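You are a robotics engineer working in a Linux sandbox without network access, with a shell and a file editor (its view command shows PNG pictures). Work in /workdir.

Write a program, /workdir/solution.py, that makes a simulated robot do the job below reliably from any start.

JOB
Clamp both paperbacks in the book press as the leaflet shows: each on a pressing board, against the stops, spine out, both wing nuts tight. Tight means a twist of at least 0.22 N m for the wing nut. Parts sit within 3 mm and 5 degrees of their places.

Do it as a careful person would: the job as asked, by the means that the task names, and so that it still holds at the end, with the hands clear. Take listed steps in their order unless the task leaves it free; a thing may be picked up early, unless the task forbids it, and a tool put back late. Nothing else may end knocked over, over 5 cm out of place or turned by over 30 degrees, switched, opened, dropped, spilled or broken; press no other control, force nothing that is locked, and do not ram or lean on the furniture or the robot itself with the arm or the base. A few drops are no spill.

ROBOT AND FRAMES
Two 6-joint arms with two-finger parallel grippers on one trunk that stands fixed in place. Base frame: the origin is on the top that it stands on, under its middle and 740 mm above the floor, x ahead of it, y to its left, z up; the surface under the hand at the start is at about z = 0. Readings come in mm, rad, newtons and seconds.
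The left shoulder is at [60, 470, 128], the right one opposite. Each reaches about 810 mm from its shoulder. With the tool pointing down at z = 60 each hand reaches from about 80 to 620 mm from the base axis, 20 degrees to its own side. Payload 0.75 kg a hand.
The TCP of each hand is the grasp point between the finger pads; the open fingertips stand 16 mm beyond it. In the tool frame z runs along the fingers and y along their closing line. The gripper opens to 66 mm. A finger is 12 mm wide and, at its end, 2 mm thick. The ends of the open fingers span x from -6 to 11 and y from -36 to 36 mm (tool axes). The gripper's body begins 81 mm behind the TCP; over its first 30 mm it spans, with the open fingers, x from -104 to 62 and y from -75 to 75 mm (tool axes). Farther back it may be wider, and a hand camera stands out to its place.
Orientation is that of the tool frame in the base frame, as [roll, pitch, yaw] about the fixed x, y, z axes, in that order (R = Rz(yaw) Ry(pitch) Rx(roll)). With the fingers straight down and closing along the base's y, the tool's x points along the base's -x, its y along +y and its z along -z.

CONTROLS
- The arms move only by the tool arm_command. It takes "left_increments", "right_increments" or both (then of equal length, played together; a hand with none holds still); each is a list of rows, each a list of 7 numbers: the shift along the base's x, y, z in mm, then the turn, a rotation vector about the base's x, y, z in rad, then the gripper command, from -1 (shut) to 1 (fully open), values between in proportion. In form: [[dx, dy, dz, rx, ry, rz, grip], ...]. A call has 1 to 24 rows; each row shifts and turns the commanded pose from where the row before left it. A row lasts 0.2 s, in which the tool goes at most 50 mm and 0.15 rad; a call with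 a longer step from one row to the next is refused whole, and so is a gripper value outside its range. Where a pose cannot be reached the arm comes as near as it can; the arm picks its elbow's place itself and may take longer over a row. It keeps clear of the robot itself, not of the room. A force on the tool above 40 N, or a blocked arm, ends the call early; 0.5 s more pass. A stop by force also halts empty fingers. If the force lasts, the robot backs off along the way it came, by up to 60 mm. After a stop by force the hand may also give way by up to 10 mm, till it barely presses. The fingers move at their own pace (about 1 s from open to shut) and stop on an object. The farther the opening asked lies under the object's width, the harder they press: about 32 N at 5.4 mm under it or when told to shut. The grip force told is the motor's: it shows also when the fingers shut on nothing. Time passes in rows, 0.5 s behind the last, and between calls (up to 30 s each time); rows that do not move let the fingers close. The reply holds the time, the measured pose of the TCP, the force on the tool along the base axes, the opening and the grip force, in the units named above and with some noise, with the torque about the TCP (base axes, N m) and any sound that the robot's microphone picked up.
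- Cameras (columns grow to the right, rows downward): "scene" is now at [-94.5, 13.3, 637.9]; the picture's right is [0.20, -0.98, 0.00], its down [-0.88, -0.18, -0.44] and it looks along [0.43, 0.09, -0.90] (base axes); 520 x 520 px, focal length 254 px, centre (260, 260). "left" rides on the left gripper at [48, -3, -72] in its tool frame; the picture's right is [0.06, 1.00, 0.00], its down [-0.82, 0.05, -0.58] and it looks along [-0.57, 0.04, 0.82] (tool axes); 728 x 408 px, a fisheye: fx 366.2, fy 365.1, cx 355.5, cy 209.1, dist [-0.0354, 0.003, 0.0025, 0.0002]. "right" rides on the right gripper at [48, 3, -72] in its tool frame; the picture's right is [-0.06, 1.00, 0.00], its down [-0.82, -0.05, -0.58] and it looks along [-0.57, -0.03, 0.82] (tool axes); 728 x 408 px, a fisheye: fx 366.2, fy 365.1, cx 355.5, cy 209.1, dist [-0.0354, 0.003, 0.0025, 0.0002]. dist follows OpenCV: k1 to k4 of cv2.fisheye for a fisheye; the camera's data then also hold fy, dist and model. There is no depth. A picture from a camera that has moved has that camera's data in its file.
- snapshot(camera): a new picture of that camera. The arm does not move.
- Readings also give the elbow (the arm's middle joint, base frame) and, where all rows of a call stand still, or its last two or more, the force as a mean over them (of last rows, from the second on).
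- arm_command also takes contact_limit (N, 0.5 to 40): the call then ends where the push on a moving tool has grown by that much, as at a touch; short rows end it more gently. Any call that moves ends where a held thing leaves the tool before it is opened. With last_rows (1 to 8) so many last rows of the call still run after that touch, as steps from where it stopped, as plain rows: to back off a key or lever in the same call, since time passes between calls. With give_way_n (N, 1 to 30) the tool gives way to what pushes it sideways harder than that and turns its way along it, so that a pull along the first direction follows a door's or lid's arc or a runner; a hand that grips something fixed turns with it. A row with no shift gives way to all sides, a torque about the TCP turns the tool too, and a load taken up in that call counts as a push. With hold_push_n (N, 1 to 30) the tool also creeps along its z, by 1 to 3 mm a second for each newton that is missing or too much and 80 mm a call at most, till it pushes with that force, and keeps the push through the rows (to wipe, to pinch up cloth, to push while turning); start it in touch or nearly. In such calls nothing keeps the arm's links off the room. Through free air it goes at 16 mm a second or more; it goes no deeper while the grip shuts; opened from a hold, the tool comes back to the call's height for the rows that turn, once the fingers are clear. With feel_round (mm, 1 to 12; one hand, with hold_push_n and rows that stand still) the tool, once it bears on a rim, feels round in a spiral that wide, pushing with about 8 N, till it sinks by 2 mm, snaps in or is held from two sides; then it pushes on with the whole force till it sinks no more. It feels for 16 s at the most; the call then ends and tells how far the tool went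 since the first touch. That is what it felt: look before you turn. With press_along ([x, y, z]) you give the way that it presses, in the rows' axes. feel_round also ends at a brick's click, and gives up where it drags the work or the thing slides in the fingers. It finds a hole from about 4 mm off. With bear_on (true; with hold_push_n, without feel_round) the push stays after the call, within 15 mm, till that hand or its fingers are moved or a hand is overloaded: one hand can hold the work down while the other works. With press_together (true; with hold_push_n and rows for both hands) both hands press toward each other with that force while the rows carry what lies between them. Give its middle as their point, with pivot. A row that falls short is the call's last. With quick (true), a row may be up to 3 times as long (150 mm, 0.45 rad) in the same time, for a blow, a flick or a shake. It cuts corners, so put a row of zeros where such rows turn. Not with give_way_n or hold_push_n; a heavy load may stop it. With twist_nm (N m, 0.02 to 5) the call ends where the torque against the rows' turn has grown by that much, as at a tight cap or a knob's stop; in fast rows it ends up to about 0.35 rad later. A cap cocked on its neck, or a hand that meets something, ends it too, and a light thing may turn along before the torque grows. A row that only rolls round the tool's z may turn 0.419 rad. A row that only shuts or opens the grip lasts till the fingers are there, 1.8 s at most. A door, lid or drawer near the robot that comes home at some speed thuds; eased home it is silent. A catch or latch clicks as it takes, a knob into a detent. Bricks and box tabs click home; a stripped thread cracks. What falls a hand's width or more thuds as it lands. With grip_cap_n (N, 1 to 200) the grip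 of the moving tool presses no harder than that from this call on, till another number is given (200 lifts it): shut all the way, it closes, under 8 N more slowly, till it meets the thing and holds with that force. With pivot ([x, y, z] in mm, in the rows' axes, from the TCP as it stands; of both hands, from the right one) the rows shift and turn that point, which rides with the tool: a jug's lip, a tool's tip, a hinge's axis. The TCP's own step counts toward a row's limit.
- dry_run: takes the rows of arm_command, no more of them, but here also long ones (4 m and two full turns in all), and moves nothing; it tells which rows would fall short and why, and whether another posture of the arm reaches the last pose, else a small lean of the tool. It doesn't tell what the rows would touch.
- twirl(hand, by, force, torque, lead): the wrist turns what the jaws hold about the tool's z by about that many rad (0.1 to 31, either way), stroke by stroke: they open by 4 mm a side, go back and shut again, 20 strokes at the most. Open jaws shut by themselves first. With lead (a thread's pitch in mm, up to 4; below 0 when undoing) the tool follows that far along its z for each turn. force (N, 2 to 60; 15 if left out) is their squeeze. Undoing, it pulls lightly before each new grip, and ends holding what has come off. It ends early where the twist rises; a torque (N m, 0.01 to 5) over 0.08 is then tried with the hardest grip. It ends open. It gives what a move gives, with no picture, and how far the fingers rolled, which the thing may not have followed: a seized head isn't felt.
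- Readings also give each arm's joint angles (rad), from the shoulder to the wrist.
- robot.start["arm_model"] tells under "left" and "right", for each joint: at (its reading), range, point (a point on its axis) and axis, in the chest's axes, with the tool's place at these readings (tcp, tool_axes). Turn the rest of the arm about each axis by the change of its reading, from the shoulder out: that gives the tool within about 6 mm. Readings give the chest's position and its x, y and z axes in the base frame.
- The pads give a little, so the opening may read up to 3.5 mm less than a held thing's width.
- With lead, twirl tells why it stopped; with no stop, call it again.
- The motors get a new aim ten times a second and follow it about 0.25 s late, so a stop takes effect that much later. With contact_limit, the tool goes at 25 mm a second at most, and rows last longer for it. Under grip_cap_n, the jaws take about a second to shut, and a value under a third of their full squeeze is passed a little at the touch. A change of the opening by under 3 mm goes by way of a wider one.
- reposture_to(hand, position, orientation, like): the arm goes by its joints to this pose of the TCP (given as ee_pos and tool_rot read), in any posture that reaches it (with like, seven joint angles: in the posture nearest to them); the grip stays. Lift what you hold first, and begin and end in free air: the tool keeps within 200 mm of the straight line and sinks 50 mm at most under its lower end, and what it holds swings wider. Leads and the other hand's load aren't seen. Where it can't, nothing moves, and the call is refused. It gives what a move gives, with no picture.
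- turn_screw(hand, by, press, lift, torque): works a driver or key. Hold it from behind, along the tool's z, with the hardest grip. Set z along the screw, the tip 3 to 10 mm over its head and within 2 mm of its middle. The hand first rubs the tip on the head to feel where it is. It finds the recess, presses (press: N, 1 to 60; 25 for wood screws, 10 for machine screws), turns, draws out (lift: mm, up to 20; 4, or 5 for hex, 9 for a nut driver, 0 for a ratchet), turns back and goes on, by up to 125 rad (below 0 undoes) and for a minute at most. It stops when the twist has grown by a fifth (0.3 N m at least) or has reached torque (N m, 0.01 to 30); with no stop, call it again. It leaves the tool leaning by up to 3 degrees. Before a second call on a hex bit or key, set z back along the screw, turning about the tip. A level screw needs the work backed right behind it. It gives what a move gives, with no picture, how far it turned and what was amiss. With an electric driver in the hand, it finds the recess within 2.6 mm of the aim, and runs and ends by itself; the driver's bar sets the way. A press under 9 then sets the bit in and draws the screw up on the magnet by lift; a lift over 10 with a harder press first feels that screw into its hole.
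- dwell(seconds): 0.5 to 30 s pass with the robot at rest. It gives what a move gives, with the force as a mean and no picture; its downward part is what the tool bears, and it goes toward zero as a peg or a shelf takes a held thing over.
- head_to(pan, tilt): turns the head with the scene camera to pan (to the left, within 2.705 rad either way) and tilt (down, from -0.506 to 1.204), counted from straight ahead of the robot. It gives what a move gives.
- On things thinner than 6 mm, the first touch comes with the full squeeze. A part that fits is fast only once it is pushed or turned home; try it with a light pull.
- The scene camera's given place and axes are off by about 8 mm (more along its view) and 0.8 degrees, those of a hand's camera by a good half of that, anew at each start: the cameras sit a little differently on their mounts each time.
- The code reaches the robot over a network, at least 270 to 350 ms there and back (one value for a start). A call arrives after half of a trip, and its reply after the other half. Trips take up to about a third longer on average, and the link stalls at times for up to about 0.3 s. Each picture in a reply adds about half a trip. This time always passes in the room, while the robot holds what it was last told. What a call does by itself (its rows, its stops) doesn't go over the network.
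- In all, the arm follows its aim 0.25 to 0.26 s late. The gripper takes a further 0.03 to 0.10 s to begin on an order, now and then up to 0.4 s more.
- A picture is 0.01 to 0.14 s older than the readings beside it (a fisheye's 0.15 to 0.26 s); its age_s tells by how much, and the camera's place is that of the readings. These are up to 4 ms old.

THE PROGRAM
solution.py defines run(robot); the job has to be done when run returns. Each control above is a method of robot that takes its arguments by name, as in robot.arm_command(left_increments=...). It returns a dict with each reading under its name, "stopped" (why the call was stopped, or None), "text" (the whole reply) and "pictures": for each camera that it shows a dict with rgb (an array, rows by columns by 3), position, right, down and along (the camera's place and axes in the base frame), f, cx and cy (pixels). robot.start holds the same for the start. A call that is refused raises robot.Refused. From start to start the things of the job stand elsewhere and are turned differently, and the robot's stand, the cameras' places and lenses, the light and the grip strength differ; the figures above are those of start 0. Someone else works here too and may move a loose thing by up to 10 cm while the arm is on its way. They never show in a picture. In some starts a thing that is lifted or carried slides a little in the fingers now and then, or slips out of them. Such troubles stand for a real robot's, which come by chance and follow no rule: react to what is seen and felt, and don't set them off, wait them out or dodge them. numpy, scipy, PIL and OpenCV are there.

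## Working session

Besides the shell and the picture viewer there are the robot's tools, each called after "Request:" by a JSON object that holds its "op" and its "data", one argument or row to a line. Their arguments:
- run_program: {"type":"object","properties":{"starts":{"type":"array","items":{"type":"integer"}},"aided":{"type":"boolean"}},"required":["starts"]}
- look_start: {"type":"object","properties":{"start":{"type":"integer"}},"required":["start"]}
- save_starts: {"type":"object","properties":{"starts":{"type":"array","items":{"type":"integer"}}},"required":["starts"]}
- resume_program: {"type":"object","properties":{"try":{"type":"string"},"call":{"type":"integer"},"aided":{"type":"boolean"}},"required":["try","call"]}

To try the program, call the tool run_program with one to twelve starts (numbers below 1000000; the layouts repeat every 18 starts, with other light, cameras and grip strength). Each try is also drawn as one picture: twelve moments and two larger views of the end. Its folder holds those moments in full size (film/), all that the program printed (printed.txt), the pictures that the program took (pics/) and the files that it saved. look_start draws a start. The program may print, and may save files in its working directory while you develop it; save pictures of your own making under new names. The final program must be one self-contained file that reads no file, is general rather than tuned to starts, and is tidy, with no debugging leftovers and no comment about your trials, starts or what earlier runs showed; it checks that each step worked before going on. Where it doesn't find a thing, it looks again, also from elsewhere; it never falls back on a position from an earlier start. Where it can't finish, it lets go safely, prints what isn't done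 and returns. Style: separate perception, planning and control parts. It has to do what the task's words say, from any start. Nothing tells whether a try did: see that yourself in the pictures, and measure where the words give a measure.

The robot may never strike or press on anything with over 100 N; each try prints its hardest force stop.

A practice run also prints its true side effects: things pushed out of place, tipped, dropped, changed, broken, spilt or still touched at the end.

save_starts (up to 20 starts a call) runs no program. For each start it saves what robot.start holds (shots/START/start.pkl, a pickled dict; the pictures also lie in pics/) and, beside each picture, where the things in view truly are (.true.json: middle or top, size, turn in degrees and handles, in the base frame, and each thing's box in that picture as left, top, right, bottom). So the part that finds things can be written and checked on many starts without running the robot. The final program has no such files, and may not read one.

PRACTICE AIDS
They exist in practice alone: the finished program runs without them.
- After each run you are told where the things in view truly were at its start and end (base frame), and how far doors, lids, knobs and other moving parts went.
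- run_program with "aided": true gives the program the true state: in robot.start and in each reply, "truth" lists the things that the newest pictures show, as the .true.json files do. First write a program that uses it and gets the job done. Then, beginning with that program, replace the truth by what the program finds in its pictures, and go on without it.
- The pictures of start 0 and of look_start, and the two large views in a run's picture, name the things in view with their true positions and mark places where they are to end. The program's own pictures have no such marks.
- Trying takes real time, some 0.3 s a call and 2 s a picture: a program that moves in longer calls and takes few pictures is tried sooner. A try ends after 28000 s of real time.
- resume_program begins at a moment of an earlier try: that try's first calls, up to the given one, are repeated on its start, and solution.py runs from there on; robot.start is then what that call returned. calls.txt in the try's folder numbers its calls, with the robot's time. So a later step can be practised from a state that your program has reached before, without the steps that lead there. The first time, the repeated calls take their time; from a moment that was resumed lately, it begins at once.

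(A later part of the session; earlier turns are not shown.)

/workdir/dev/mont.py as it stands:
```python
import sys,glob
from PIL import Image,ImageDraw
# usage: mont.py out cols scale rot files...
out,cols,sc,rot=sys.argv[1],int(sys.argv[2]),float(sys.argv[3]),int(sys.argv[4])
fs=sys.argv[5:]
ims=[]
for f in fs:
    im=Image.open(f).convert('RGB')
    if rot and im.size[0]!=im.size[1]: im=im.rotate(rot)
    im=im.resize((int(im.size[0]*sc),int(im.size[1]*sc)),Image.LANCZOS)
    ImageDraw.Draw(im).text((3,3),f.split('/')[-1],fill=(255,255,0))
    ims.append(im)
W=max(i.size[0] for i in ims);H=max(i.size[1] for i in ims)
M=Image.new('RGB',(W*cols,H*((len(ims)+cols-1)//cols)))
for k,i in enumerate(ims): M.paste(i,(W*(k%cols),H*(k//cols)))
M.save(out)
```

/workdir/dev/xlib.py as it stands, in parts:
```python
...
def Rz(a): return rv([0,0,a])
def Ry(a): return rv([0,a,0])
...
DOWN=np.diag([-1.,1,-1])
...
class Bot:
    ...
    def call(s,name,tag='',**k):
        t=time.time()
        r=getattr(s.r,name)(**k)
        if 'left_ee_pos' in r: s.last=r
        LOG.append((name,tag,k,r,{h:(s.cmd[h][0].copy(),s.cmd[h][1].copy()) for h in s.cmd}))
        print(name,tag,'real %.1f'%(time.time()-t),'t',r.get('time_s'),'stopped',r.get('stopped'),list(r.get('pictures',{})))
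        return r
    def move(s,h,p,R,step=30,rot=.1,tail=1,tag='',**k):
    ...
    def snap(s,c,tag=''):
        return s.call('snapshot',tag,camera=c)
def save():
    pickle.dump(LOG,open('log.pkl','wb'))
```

View /workdir/pics/m.png

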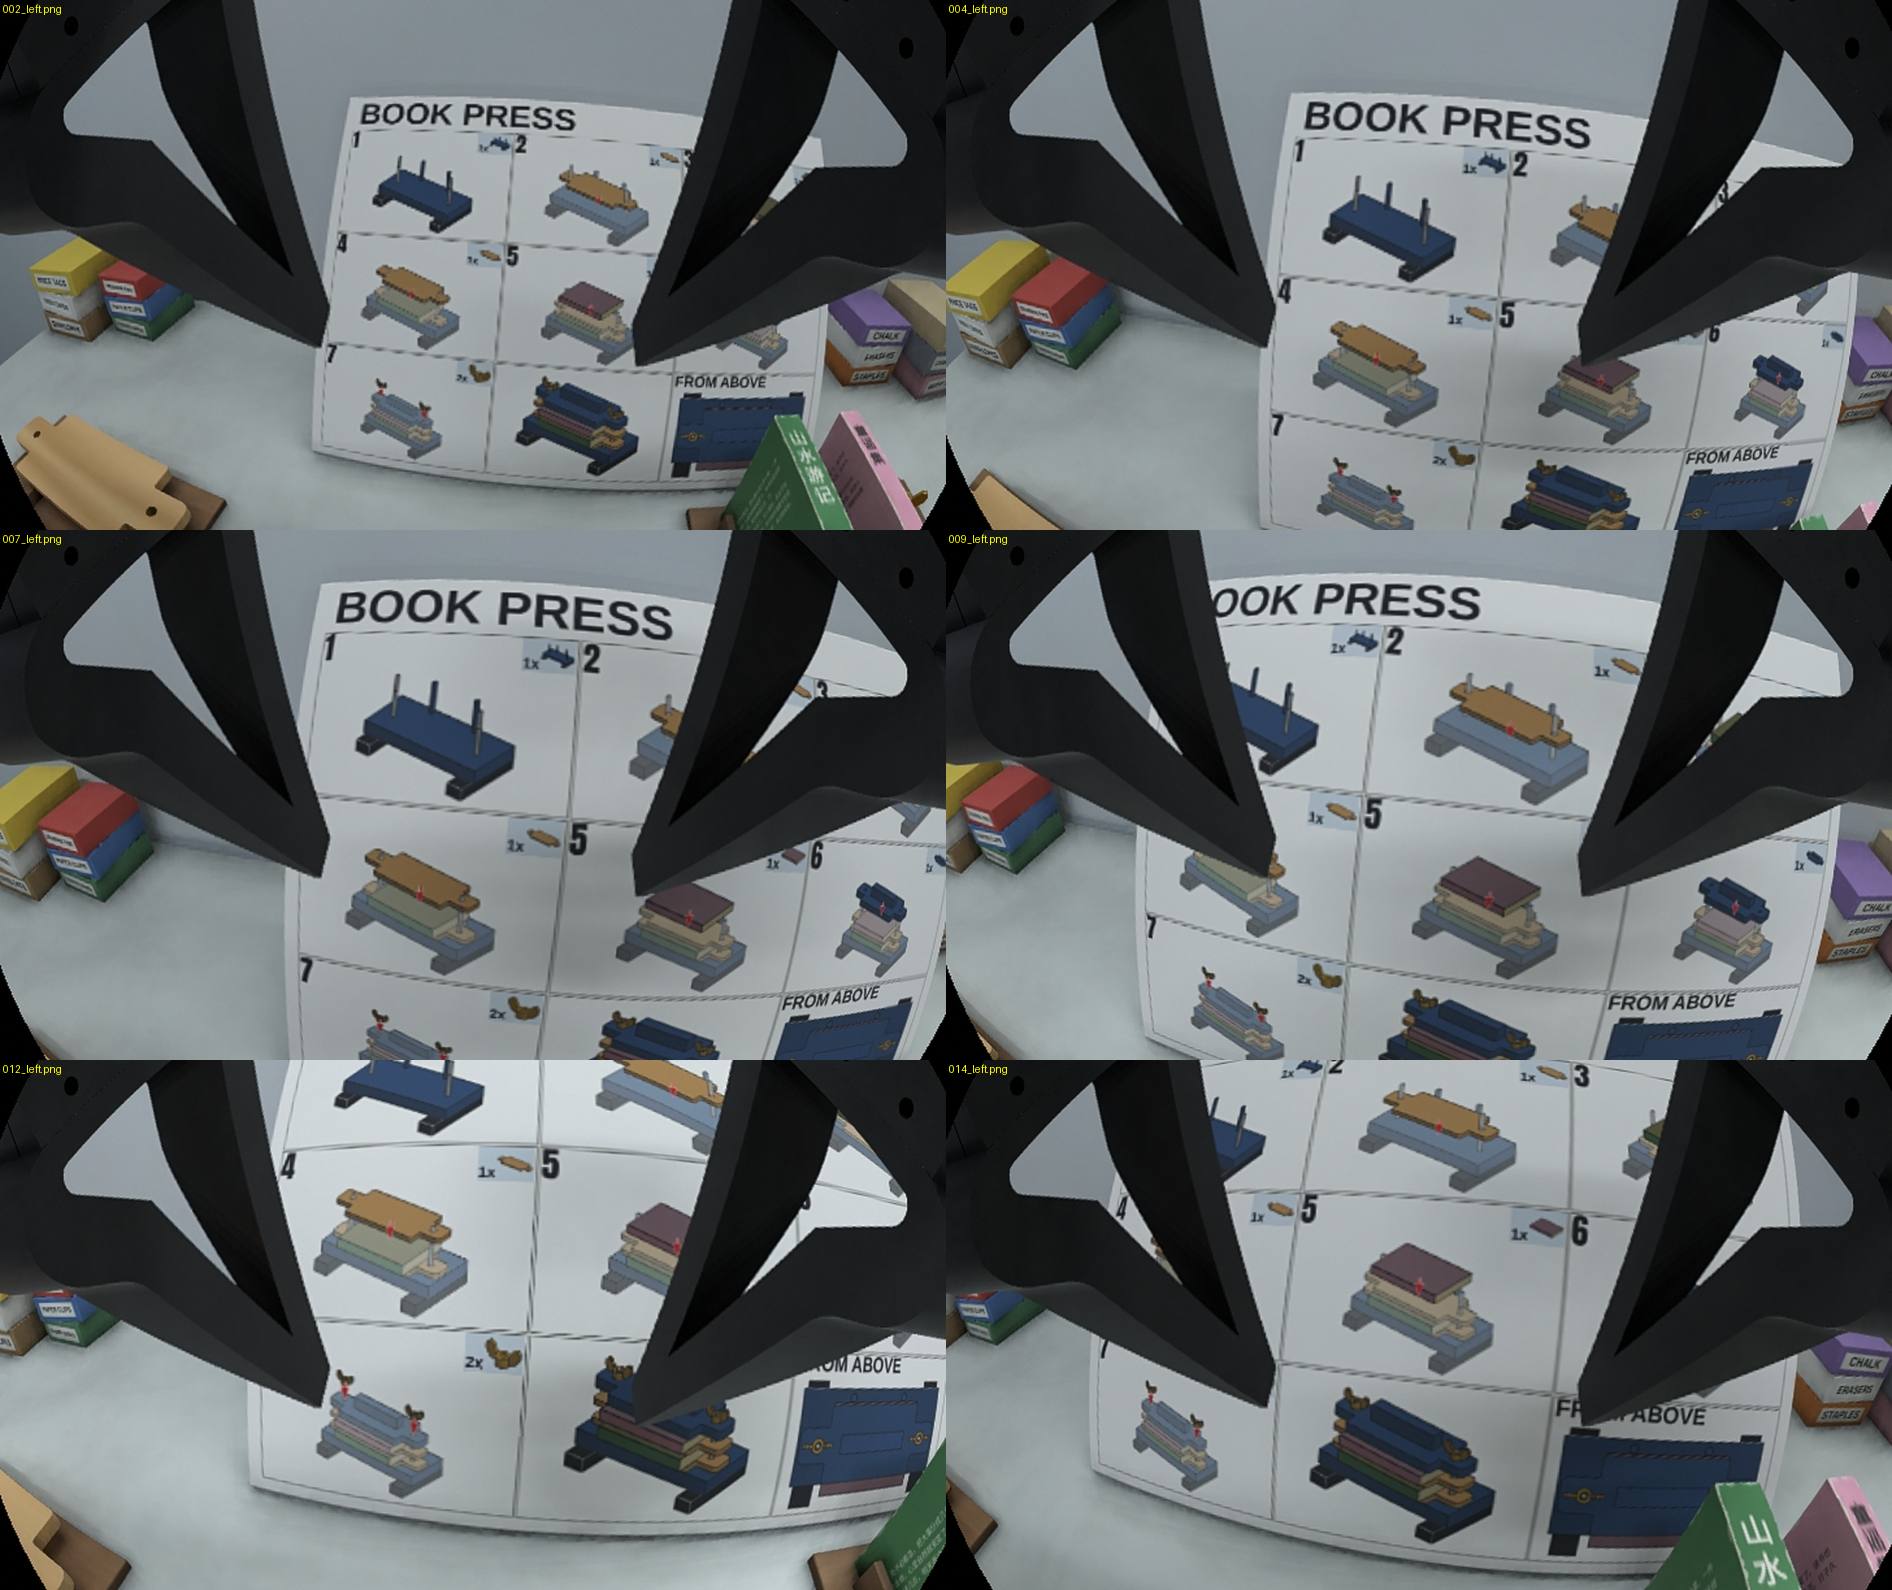

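View /workdir/pics/m2.png

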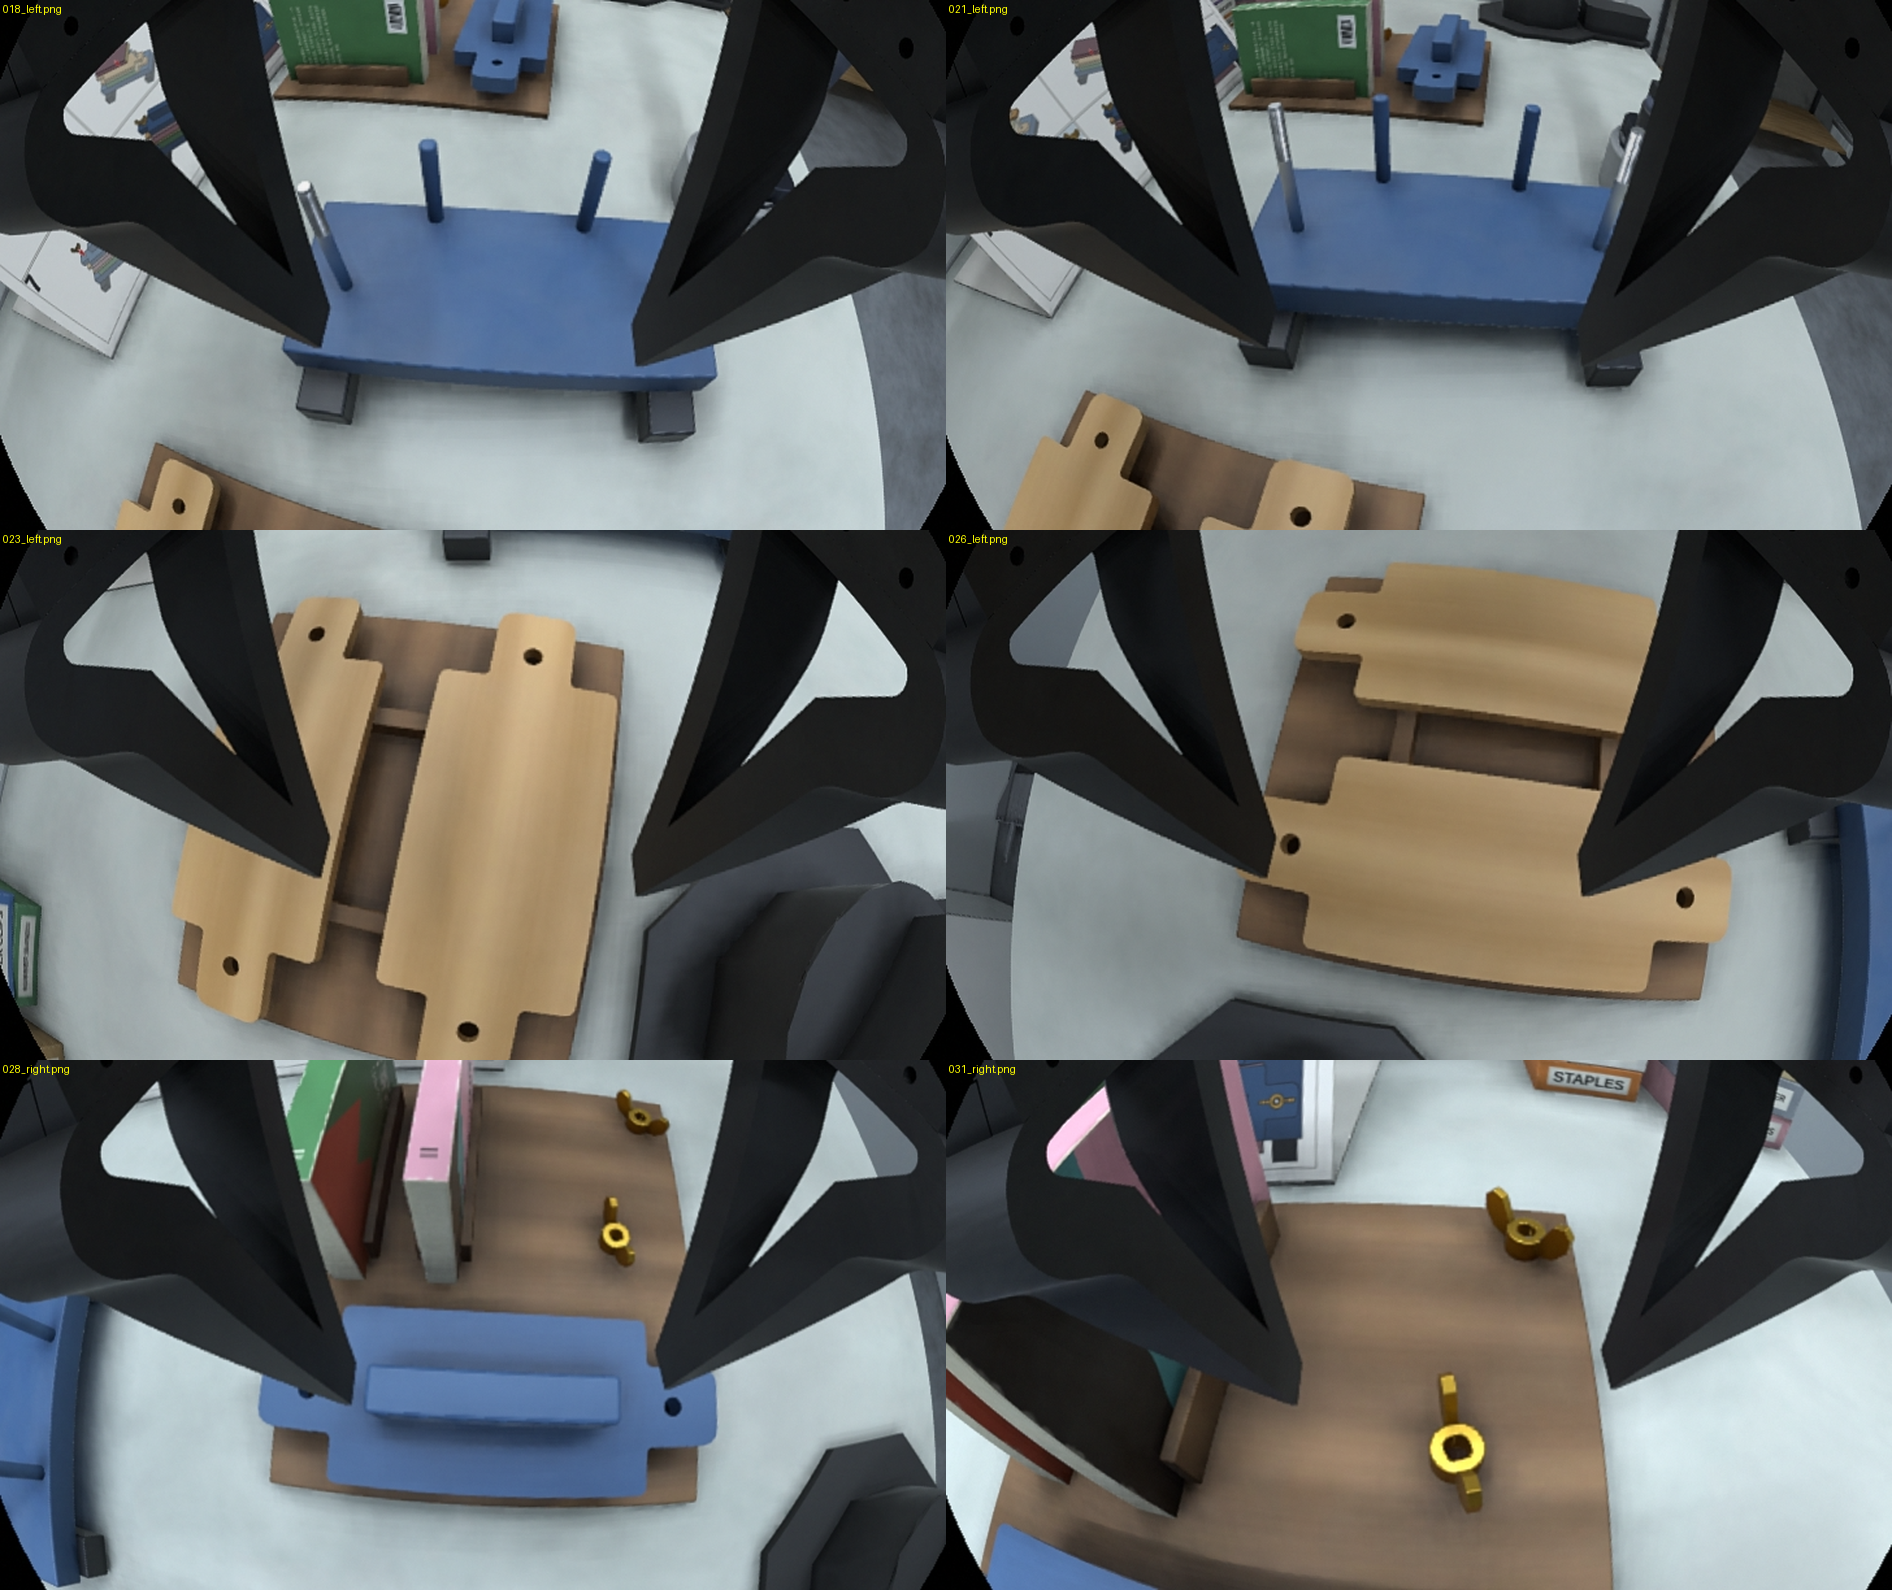

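```bash
cd /workdir; cat > dev/kin0.py <<'E'
import numpy as np,pickle,json
from scipy.spatial.transform import Rotation as Rot
def rv(v): return Rot.from_rotvec(np.asarray(v,float)).as_matrix()
def fk(m,q):
    R=np.eye(3);t=np.zeros(3)
    for a,p,q0,qi in zip(m['axis'],m['point'],m['at'],q):
        a=np.array(a);p=np.array(p)
        if not a.any(): continue
        Q=rv(a/np.linalg.norm(a)*(qi-q0))
        t=t+R@(p-Q@p);R=R@Q
    return R@np.array(m['tcp'])+t+[0,0,128],R@np.array(m['tool_axes']).T
if __name__=='__main__':
    for s in (0,5,9):
        st=pickle.load(open(f'shots/{s}/start.pkl','rb'))
        for h in('left','right'):
            m=st['arm_model'][h]
            p,R=fk(m,[0]*7);print(s,h,p.round(1),R.round(3).tolist())
            P=np.array(m['point']);print(np.linalg.norm(P[3]-P[1]),np.linalg.norm(P[5]-P[3]),np.linalg.norm(m['tcp']-P[5]))
    L=pickle.load(open('runs/003_start0/log.pkl','rb'))
    st=pickle.load(open(f'shots/0/start.pkl','rb'))
    for n,t,k,r,c in L:
        if n=='arm_command':
            for h in('left','right'):
                if h+'_increments' in k:
                    p,R=fk(st['arm_model'][h],r[h+'_joint angles']);Q=Rot.from_euler('xyz',r[h+'_tool_rot']).as_matrix()
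                    print(h,(p-r[h+'_ee_pos']).round(1),np.degrees(Rot.from_matrix(R@Q.T).as_rotvec()).round(2))
    for s in range(18):
        T=json.load(open(f'shots/{s}/pics/000_scene.true.json'))['things']
        b=[t for t in T if t['name']=='press base'][0]
        c=np.array(b['centre'][:2]);a=np.radians(b['yaw']);u=np.array([np.cos(a),np.sin(a)])
        print(s,c,b['yaw'],'L',[int(np.linalg.norm(c+k*97*u-[60,470])) for k in(-1,0,1)],'R',[int(np.linalg.norm(c+k*97*u-[60,-470])) for k in(-1,0,1)])
E
python3 dev/kin0.py; python3 - <<'E'
import pickle
for s in range(18):
    st=pickle.load(open(f'/workdir/shots/{s}/start.pkl','rb'))
    print(s,[ (c,st['pictures'][c]['f'],st['pictures'][c]['cx'],st['pictures'][c]['cy'],st['pictures'][c]['dist'].tolist(),st['pictures'][c]['rgb'].shape) for c in('left','right')], st['pictures']['scene']['cx'])
E
```

```text
0 left [119.4 470.  927.9] [[1.0, 0.001, -0.001], [-0.001, 1.0, -0.0], [0.001, 0.0, 1.0]]
305.85047000127366 300.0638765329809 199.8170162924069
0 right [ 119.5 -470.   927.7] [[1.0, -0.001, -0.001], [0.001, 1.0, 0.0], [0.001, -0.0, 1.0]]
305.9033997849648 299.973548833893 199.7111414017756
5 left [119.6 470.  927.8] [[1.0, 0.001, -0.001], [-0.001, 1.0, -0.0], [0.001, 0.0, 1.0]]
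305.87281670655204 300.0432302185804 199.72183155579162
5 right [ 119.3 -470.   927.8] [[1.0, -0.001, -0.001], [0.001, 1.0, -0.0], [0.001, 0.0, 1.0]]
305.8774264309153 300.00539995140093 199.80970947378907
9 left [119.5 470.  927.8] [[1.0, 0.001, -0.001], [-0.001, 1.0, -0.0], [0.001, 0.0, 1.0]]
305.86707897385753 300.00588327564515 199.806431327923
9 right [ 119.5 -470.   927.9] [[1.0, -0.001, -0.001], [0.001, 1.0, 0.0], [0.001, -0.0, 1.0]]
305.8616190371064 300.0590941797965 199.803403374417
left [ 0.2 -0.3  0.5] [-0.04 -0.02 -0.07]
left [0.3 0.1 0.6] [-0.08 -0.03  0.  ]
left [ 0.4  0.1 -0.2] [-0.    0.02 -0.04]
left [0.1 0.1 0.2] [-0.03 -0.02  0.04]
left [ 0.2 -0.  -0. ] [-0.08  0.02  0.04]
left [-0.2 -0.6 -0.2] [ 0.    0.1  -0.13]
left [ 0.4 -0.1 -0. ] [-0.08 -0.05 -0.04]
left [-0.1 -0.  -0.4] [ 0.02 -0.01 -0.09]
left [-0.2  0.4 -0.1] [ 0.06 -0.02 -0.04]
left [-0.   0.  -0.1] [ 0.1  -0.04  0.06]
left [-0.1  0.1 -0.2] [ 0.06 -0.01  0.06]
right [-0.4 -0.1 -0.1] [-0.1   0.03  0.03]
right [0.3 0.4 0.1] [ 0.07  0.02 -0.04]
right [0.  0.4 0.2] [-0.01  0.01  0.05]
0 [178. 136.] -178.0 L [394, 354, 338] R [646, 617, 602]
1 [214.  77.] -13.0 L [375, 422, 483] R [571, 568, 581]
2 [314. 143.] 16.0 L [388, 414, 459] R [607, 663, 727]
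3 [295.  63.] -177.0 L [521, 469, 434] R [632, 582, 545]
4 [237. 135.] 177.0 L [436, 378, 339] R [659, 630, 615]
5 [365.  19.] -169.0 L [589, 544, 514] R [646, 576, 515]
6 [236.  24.] -110.0 L [411, 479, 555] R [621, 524, 427]
7 [238.  77.] -21.0 L [368, 431, 505] R [588, 575, 578]
8 [352. 106.] 137.0 L [562, 466, 370] R [625, 645, 679]
9 [327.  36.] -121.0 L [472, 509, 560] R [668, 572, 475]
10 [249.  82.] 0.0 L [398, 431, 482] R [559, 583, 621]
11 [319.  94.] 175.0 L [523, 456, 401] R [659, 620, 595]
12 [326.  95.] -175.0 L [515, 459, 419] R [678, 624, 581]
13 [262. 148.] 37.0 L [400, 380, 384] R [573, 650, 731]
14 [194. 126.] -172.0 L [402, 369, 359] R [651, 610, 583]
15 [229. 105.] 28.0 L [418, 402, 408] R [535, 599, 670]
16 [345. 138.] -101.0 L [384, 437, 503] R [765, 671, 577]
17 [361.  16.] -10.0 L [483, 544, 615] R [543, 571, 614]
0 [('left', 366.2, 355.5, 209.1, [-0.0354, 0.003, 0.0025, 0.0002], (408, 728, 3)), ('right', 366.2, 355.5, 209.1, [-0.0354, 0.003, 0.0025, 0.0002], (408, 728, 3))] 260.0
1 [('left', 366.2, 355.5, 209.1, [-0.0354, 0.003, 0.0025, 0.0002], (408, 728, 3)), ('right', 366.2, 355.5, 209.1, [-0.0354, 0.003, 0.0025, 0.0002], (408, 728, 3))] 260.0
2 [('left', 366.2, 355.5, 209.1, [-0.0354, 0.003, 0.0025, 0.0002], (408, 728, 3)), ('right', 366.2, 355.5, 209.1, [-0.0354, 0.003, 0.0025, 0.0002], (408, 728, 3))] 260.0
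3 [('left', 366.2, 355.5, 209.1, [-0.0354, 0.003, 0.0025, 0.0002], (408, 728, 3)), ('right', 366.2, 355.5, 209.1, [-0.0354, 0.003, 0.0025, 0.0002], (408, 728, 3))] 260.0
4 [('left', 366.2, 355.5, 209.1, [-0.0354, 0.003, 0.0025, 0.0002], (408, 728, 3)), ('right', 366.2, 355.5, 209.1, [-0.0354, 0.003, 0.0025, 0.0002], (408, 728, 3))] 260.0
5 [('left', 366.2, 355.5, 209.1, [-0.0354, 0.003, 0.0025, 0.0002], (408, 728, 3)), ('right', 366.2, 355.5, 209.1, [-0.0354, 0.003, 0.0025, 0.0002], (408, 728, 3))] 260.0
6 [('left', 366.2, 355.5, 209.1, [-0.0354, 0.003, 0.0025, 0.0002], (408, 728, 3)), ('right', 366.2, 355.5, 209.1, [-0.0354, 0.003, 0.0025, 0.0002], (408, 728, 3))] 260.0
7 [('left', 366.2, 355.5, 209.1, [-0.0354, 0.003, 0.0025, 0.0002], (408, 728, 3)), ('right', 366.2, 355.5, 209.1, [-0.0354, 0.003, 0.0025, 0.0002], (408, 728, 3))] 260.0
8 [('left', 366.2, 355.5, 209.1, [-0.0354, 0.003, 0.0025, 0.0002], (408, 728, 3)), ('right', 366.2, 355.5, 209.1, [-0.0354, 0.003, 0.0025, 0.0002], (408, 728, 3))] 260.0
9 [('left', 366.2, 355.5, 209.1, [-0.0354, 0.003, 0.0025, 0.0002], (408, 728, 3)), ('right', 366.2, 355.5, 209.1, [-0.0354, 0.003, 0.0025, 0.0002], (408, 728, 3))] 260.0
10 [('left', 366.2, 355.5, 209.1, [-0.0354, 0.003, 0.0025, 0.0002], (408, 728, 3)), ('right', 366.2, 355.5, 209.1, [-0.0354, 0.003, 0.0025, 0.0002], (408, 728, 3))] 260.0
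11 [('left', 366.2, 355.5, 209.1, [-0.0354, 0.003, 0.0025, 0.0002], (408, 728, 3)), ('right', 366.2, 355.5, 209.1, [-0.0354, 0.003, 0.0025, 0.0002], (408, 728, 3))] 260.0
12 [('left', 366.2, 355.5, 209.1, [-0.0354, 0.003, 0.0025, 0.0002], (408, 728, 3)), ('right', 366.2, 355.5, 209.1, [-0.0354, 0.003, 0.0025, 0.0002], (408, 728, 3))] 260.0
13 [('left', 366.2, 355.5, 209.1, [-0.0354, 0.003, 0.0025, 0.0002], (408, 728, 3)), ('right', 366.2, 355.5, 209.1, [-0.0354, 0.003, 0.0025, 0.0002], (408, 728, 3))] 260.0
14 [('left', 366.2, 355.5, 209.1, [-0.0354, 0.003, 0.0025, 0.0002], (408, 728, 3)), ('right', 366.2, 355.5, 209.1, [-0.0354, 0.003, 0.0025, 0.0002], (408, 728, 3))] 260.0
15 [('left', 366.2, 355.5, 209.1, [-0.0354, 0.003, 0.0025, 0.0002], (408, 728, 3)), ('right', 366.2, 355.5, 209.1, [-0.0354, 0.003, 0.0025, 0.0002], (408, 728, 3))] 260.0
16 [('left', 366.2, 355.5, 209.1, [-0.0354, 0.003, 0.0025, 0.0002], (408, 728, 3)), ('right', 366.2, 355.5, 209.1, [-0.0354, 0.003, 0.0025, 0.0002], (408, 728, 3))] 260.0
17 [('left', 366.2, 355.5, 209.1, [-0.0354, 0.003, 0.0025, 0.0002], (408, 728, 3)), ('right', 366.2, 355.5, 209.1, [-0.0354, 0.003, 0.0025, 0.0002], (408, 728, 3))] 260.0
```

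```bash
cd /workdir; cat > dev/x2.py <<'E'
CAMP=np.array([48,0,-72.]); CAMA=np.array([-.57,0,.82])
def aim(target,az,el,dist,off=12):
    # camera looks at target along azimuth az, depressed by el; target 'off' deg toward the image's free side
    a=az*D;e=el*D
    d=np.array([np.cos(a)*np.cos(e),np.sin(a)*np.cos(e),-np.sin(e)])
    R=Rz(a)@Ry((el-off-55.2)*D)@DOWN
    return np.array(target)-dist*d-R@CAMP,R
def run(robot):
    b=Bot(robot)
    T={}
    for t in robot.start['truth']: T.setdefault(t['name'],[]).append(np.array(t['centre']))
    def view(h,*a,**k):
        p,R=aim(*a,**k)
        p0,R0=b.cmd[h]
        z=max(200,p[2],p0[2])
        b.move(h,[p0[0],p0[1],z],R0,step=45,tail=0)
        b.move(h,[p[0],p[1],z],R,step=45,rot=.14,tail=0)
        b.move(h,p,R,tail=3); b.snap(h)
    try:
        c=T['press base'][0]
        b.move('right',[330,-330,250],DOWN)
        for az,el,d in[(-90,80,290),(-90,55,300),(-90,35,300),(-130,50,300),(-50,45,300),(0,50,300),(0,80,280),(-170,70,290)]:
            view('left',c,az,el,d)
        s=c+[97,3,50]
        for az,el,d in[(-90,30,130),(-90,70,140),(-45,25,130)]:
            view('left',s,az,el,d,off=0)
        c=T['pressing board'][0]
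        for az,el,d in[(0,85,200),(0,50,200),(-90,80,260),(-90,50,220)]:
            view('left',c,az,el,d)
        view('left',c+[-7,-97,0],-90,85,125,off=0)
        view('left',c+[-7,-97,0],-90,55,125,off=0)
        c=T['press platen'][0]
        for az,el,d in[(0,85,200),(0,50,200),(90,80,260),(90,40,240),(45,45,230)]:
            view('right',c,az,el,d)
        c=T['wing nut'][1]
        for az,el,d in[(0,85,120),(137-180,60,120),(47,50,120),(137,55,120),(137,38,150)]:
            view('right',c,az,el,d,off=0)
        c=(T['green paperback'][0]+T['pink paperback'][0])/2
        for az,el,d in[(0,85,220),(0,50,250),(90,80,220),(90,45,240),(45,45,250)]:
            view('right',c,az,el,d)
        b.move('right',[330,-330,250],DOWN)
        for g in(1,.5,0,-.5,-1):
            b.s=0
            b.g['left']=g;b.g['right']=g
            b.call('arm_command',left_increments=[[0]*6+[g]],right_increments=[[0]*6+[g]])
            print(g,b.last['left_finger_gap'],b.last['left_grasp_force'])
            b.snap('right')
    finally: save()
E
cat dev/xlib.py dev/x2.py > solution.py
```

```text
(no output)
```

Request:
{"op": "run_program", "data": {
  "starts": [0],
  "aided": true
}}

```text
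start 0: the program ran to its end; ended at 213 s after 140 calls; force stops 0; side effects: none; picture: runs/004_start0/film.png
truly, at the start (base frame, mm): press base middle [178.0, 136.0, 67.0], turned -178.0 degrees; pressing board middle [237.0, 388.0, 27.0], turned -94.0 degrees; green paperback middle [348.0, -121.0, 61.0], turned -93.0 degrees; pressing board middle [355.0, 379.0, 27.0], turned -94.0 degrees; pink paperback middle [345.0, -176.0, 61.0], turned -93.0 degrees; press platen middle [201.0, -199.0, 43.0], turned -93.0 degrees; wing nut middle [300.0, -273.0, 20.0], turned 11.0 degrees; wing nut middle [396.0, -305.0, 20.0], turned -133.0 degrees; press parts holder middle [289.0, -204.0, 15.0], turned -93.0 degrees; book press leaflet middle [556.0, -6.0, 133.0], turned -93.0 degrees; chalk packet middle [630.0, -385.0, 70.0], turned -93.0 degrees; eraser packet middle [630.0, -385.0, 42.0], turned -88.0 degrees; staple packet middle [630.0, -385.0, 14.0], turned -91.0 degrees; book pocket packet middle [610.0, -505.0, 85.0], turned -88.0 degrees; board rest middle [296.0, 384.0, 11.0], turned -94.0 degrees; carbon paper packet middle [610.0, -505.0, 51.0], turned -91.0 degrees
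truly, at the end (base frame, mm): press base middle [178.0, 136.0, 67.0], turned -178.0 degrees; pressing board middle [237.0, 388.0, 27.0], turned -94.0 degrees; green paperback middle [348.0, -121.0, 61.0], turned -93.0 degrees; pressing board middle [355.0, 379.0, 27.0], turned -94.0 degrees; pink paperback middle [345.0, -176.0, 61.0], turned -93.0 degrees; press platen middle [201.0, -199.0, 43.0], turned -93.0 degrees; wing nut middle [300.0, -273.0, 20.0], turned 11.0 degrees; wing nut middle [396.0, -305.0, 20.0], turned -133.0 degrees; board rest middle [296.0, 384.0, 11.0], turned -94.0 degrees; press parts holder middle [289.0, -204.0, 15.0], turned -93.0 degrees; chalk packet middle [630.0, -385.0, 70.0], turned -93.0 degrees; eraser packet middle [630.0, -385.0, 42.0], turned -88.0 degrees; book pocket packet middle [610.0, -505.0, 85.0], turned -88.0 degrees; staple packet middle [630.0, -385.0, 14.0], turned -91.0 degrees; carbon paper packet middle [610.0, -505.0, 51.0], turned -91.0 degrees; receipt slip packet middle [610.0, -505.0, 17.0], turned -86.0 degrees
88, 1.337, 1.229]
arm_command  real 1.7 t 187.8 stopped None []
   right cmd [ 346.5 -155.8  200. ] err [-2.4  0.   1.7] [ 0.3  1.  -0.6] F [-10.6, -12.7, -8.1] gap 65.9 q [0.892, 0.351, 0.0, 1.196, -0.124, 1.777, -0.684]
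arm_command  real 1.8 t 189.4 stopped None []
   right cmd [ 346.5 -155.8  196.8] err [-1.9  0.1  4.5] [ 0.3  1.1 -0.7] F [-3.3, -3.5, 1.7] gap 65.9 q [0.892, 0.354, 0.0, 1.192, -0.124, 1.778, -0.686]
snapshot  real 1.7 t None stopped None ['right']
arm_command  real 0.8 t 191.1 stopped None []
   right cmd [ 346.5 -155.8  200. ] err [-1.6  0.4  1.3] [ 0.3  1.1 -0.7] F [-11.6, -13.6, -8.9] gap 65.9 q [0.892, 0.356, 0.0, 1.19, -0.124, 1.778, -0.686]
arm_command  real 1.0 t 193.0 stopped None []
   right cmd [ 346.5 -246.6  200. ] err [ 0.8  1.3 -3.1] [-0.6  1.8  0.3] F [11.7, 5.4, 4.7] gap 65.9 q [0.475, -0.082, 0.0, 1.819, 0.365, 1.276, -1.182]
arm_command  real 1.2 t 194.7 stopped None []
   right cmd [ 346.5 -246.6  182.2] err [-0.6  0.2  0.2] [-0.   1.6  0.2] F [8.8, 4.5, 4.4] gap 65.9 q [0.471, -0.086, 0.0, 1.874, 0.379, 1.22, -1.206]
snapshot  real 1.5 t None stopped None ['right']
arm_command  real 0.8 t 196.3 stopped None []
   right cmd [ 346.5 -246.6  200. ] err [-1.1  0.5 -8. ] [-0.1  2.3  0.4] F [-1.1, 0.2, -7.7] gap 65.9 q [0.469, -0.086, 0.0, 1.84, 0.379, 1.264, -1.194]
arm_command  real 1.8 t 198.4 stopped None []
   right cmd [ 272.2 -222.8  200. ] err [ 0.3 -0.4 -0.8] [-0.2  0.8  0.2] F [7.9, 8.0, 4.4] gap 65.9 q [0.874, -0.339, 0.0, 2.063, -0.028, 1.044, 0.096]
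arm_command  real 1.6 t 200.1 stopped None []
   right cmd [ 272.2 -222.8  189.3] err [-1.   0.1  1. ] [-0.   0.4  0.2] F [6.1, 6.8, 4.6] gap 65.9 q [0.881, -0.34, 0.0, 2.096, -0.035, 1.007, 0.106]
snapshot  real 1.8 t None stopped None ['right']
arm_command  real 1.8 t 203.5 stopped None []
   right cmd [ 330. -330.  250.] err [-1.5  0.3  2.6] [ 0.  -0.1  0. ] F [-9.3, -4.3, -10.0] gap 65.9 q [0.482, -0.187, 0.0, 1.695, 0.0, 1.632, 0.48]
arm_command  real 1.0 t 204.7 stopped None []
1 66.0 0.0
snapshot  real 1.7 t None stopped None ['right']
arm_command  real 1.2 t 206.6 stopped None []
0.5 50.2 0.0
snapshot  real 1.7 t None stopped None ['right']
arm_command  real 1.0 t 208.4 stopped None []
0 32.7 0.1
snapshot  real 1.6 t None stopped None ['right']
arm_command  real 1.1 t 210.2 stopped None []
-0.5 16.0 0.1
snapshot  real 1.9 t None stopped None ['right']
arm_command  real 1.3 t 212.1 stopped None []
-1 0.0 25.2
snapshot  real 1.6 t None stopped None ['right']
```

```bash
cd /workdir; P=runs/004_start0/pics; L=($(ls $P/*left.png | tail -n +2)); R=($(ls $P/*right.png | tail -n +2)); echo ${#L[@]} ${#R[@]}; python3 dev/mont.py pics/m.png 3 0.9 180 ${L[@]:0:17};  python3 dev/mont.py pics/m2.png 3 0.9 180 ${R[@]:0:15} ${R[@]:17:3}
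```

```text
17 20
```

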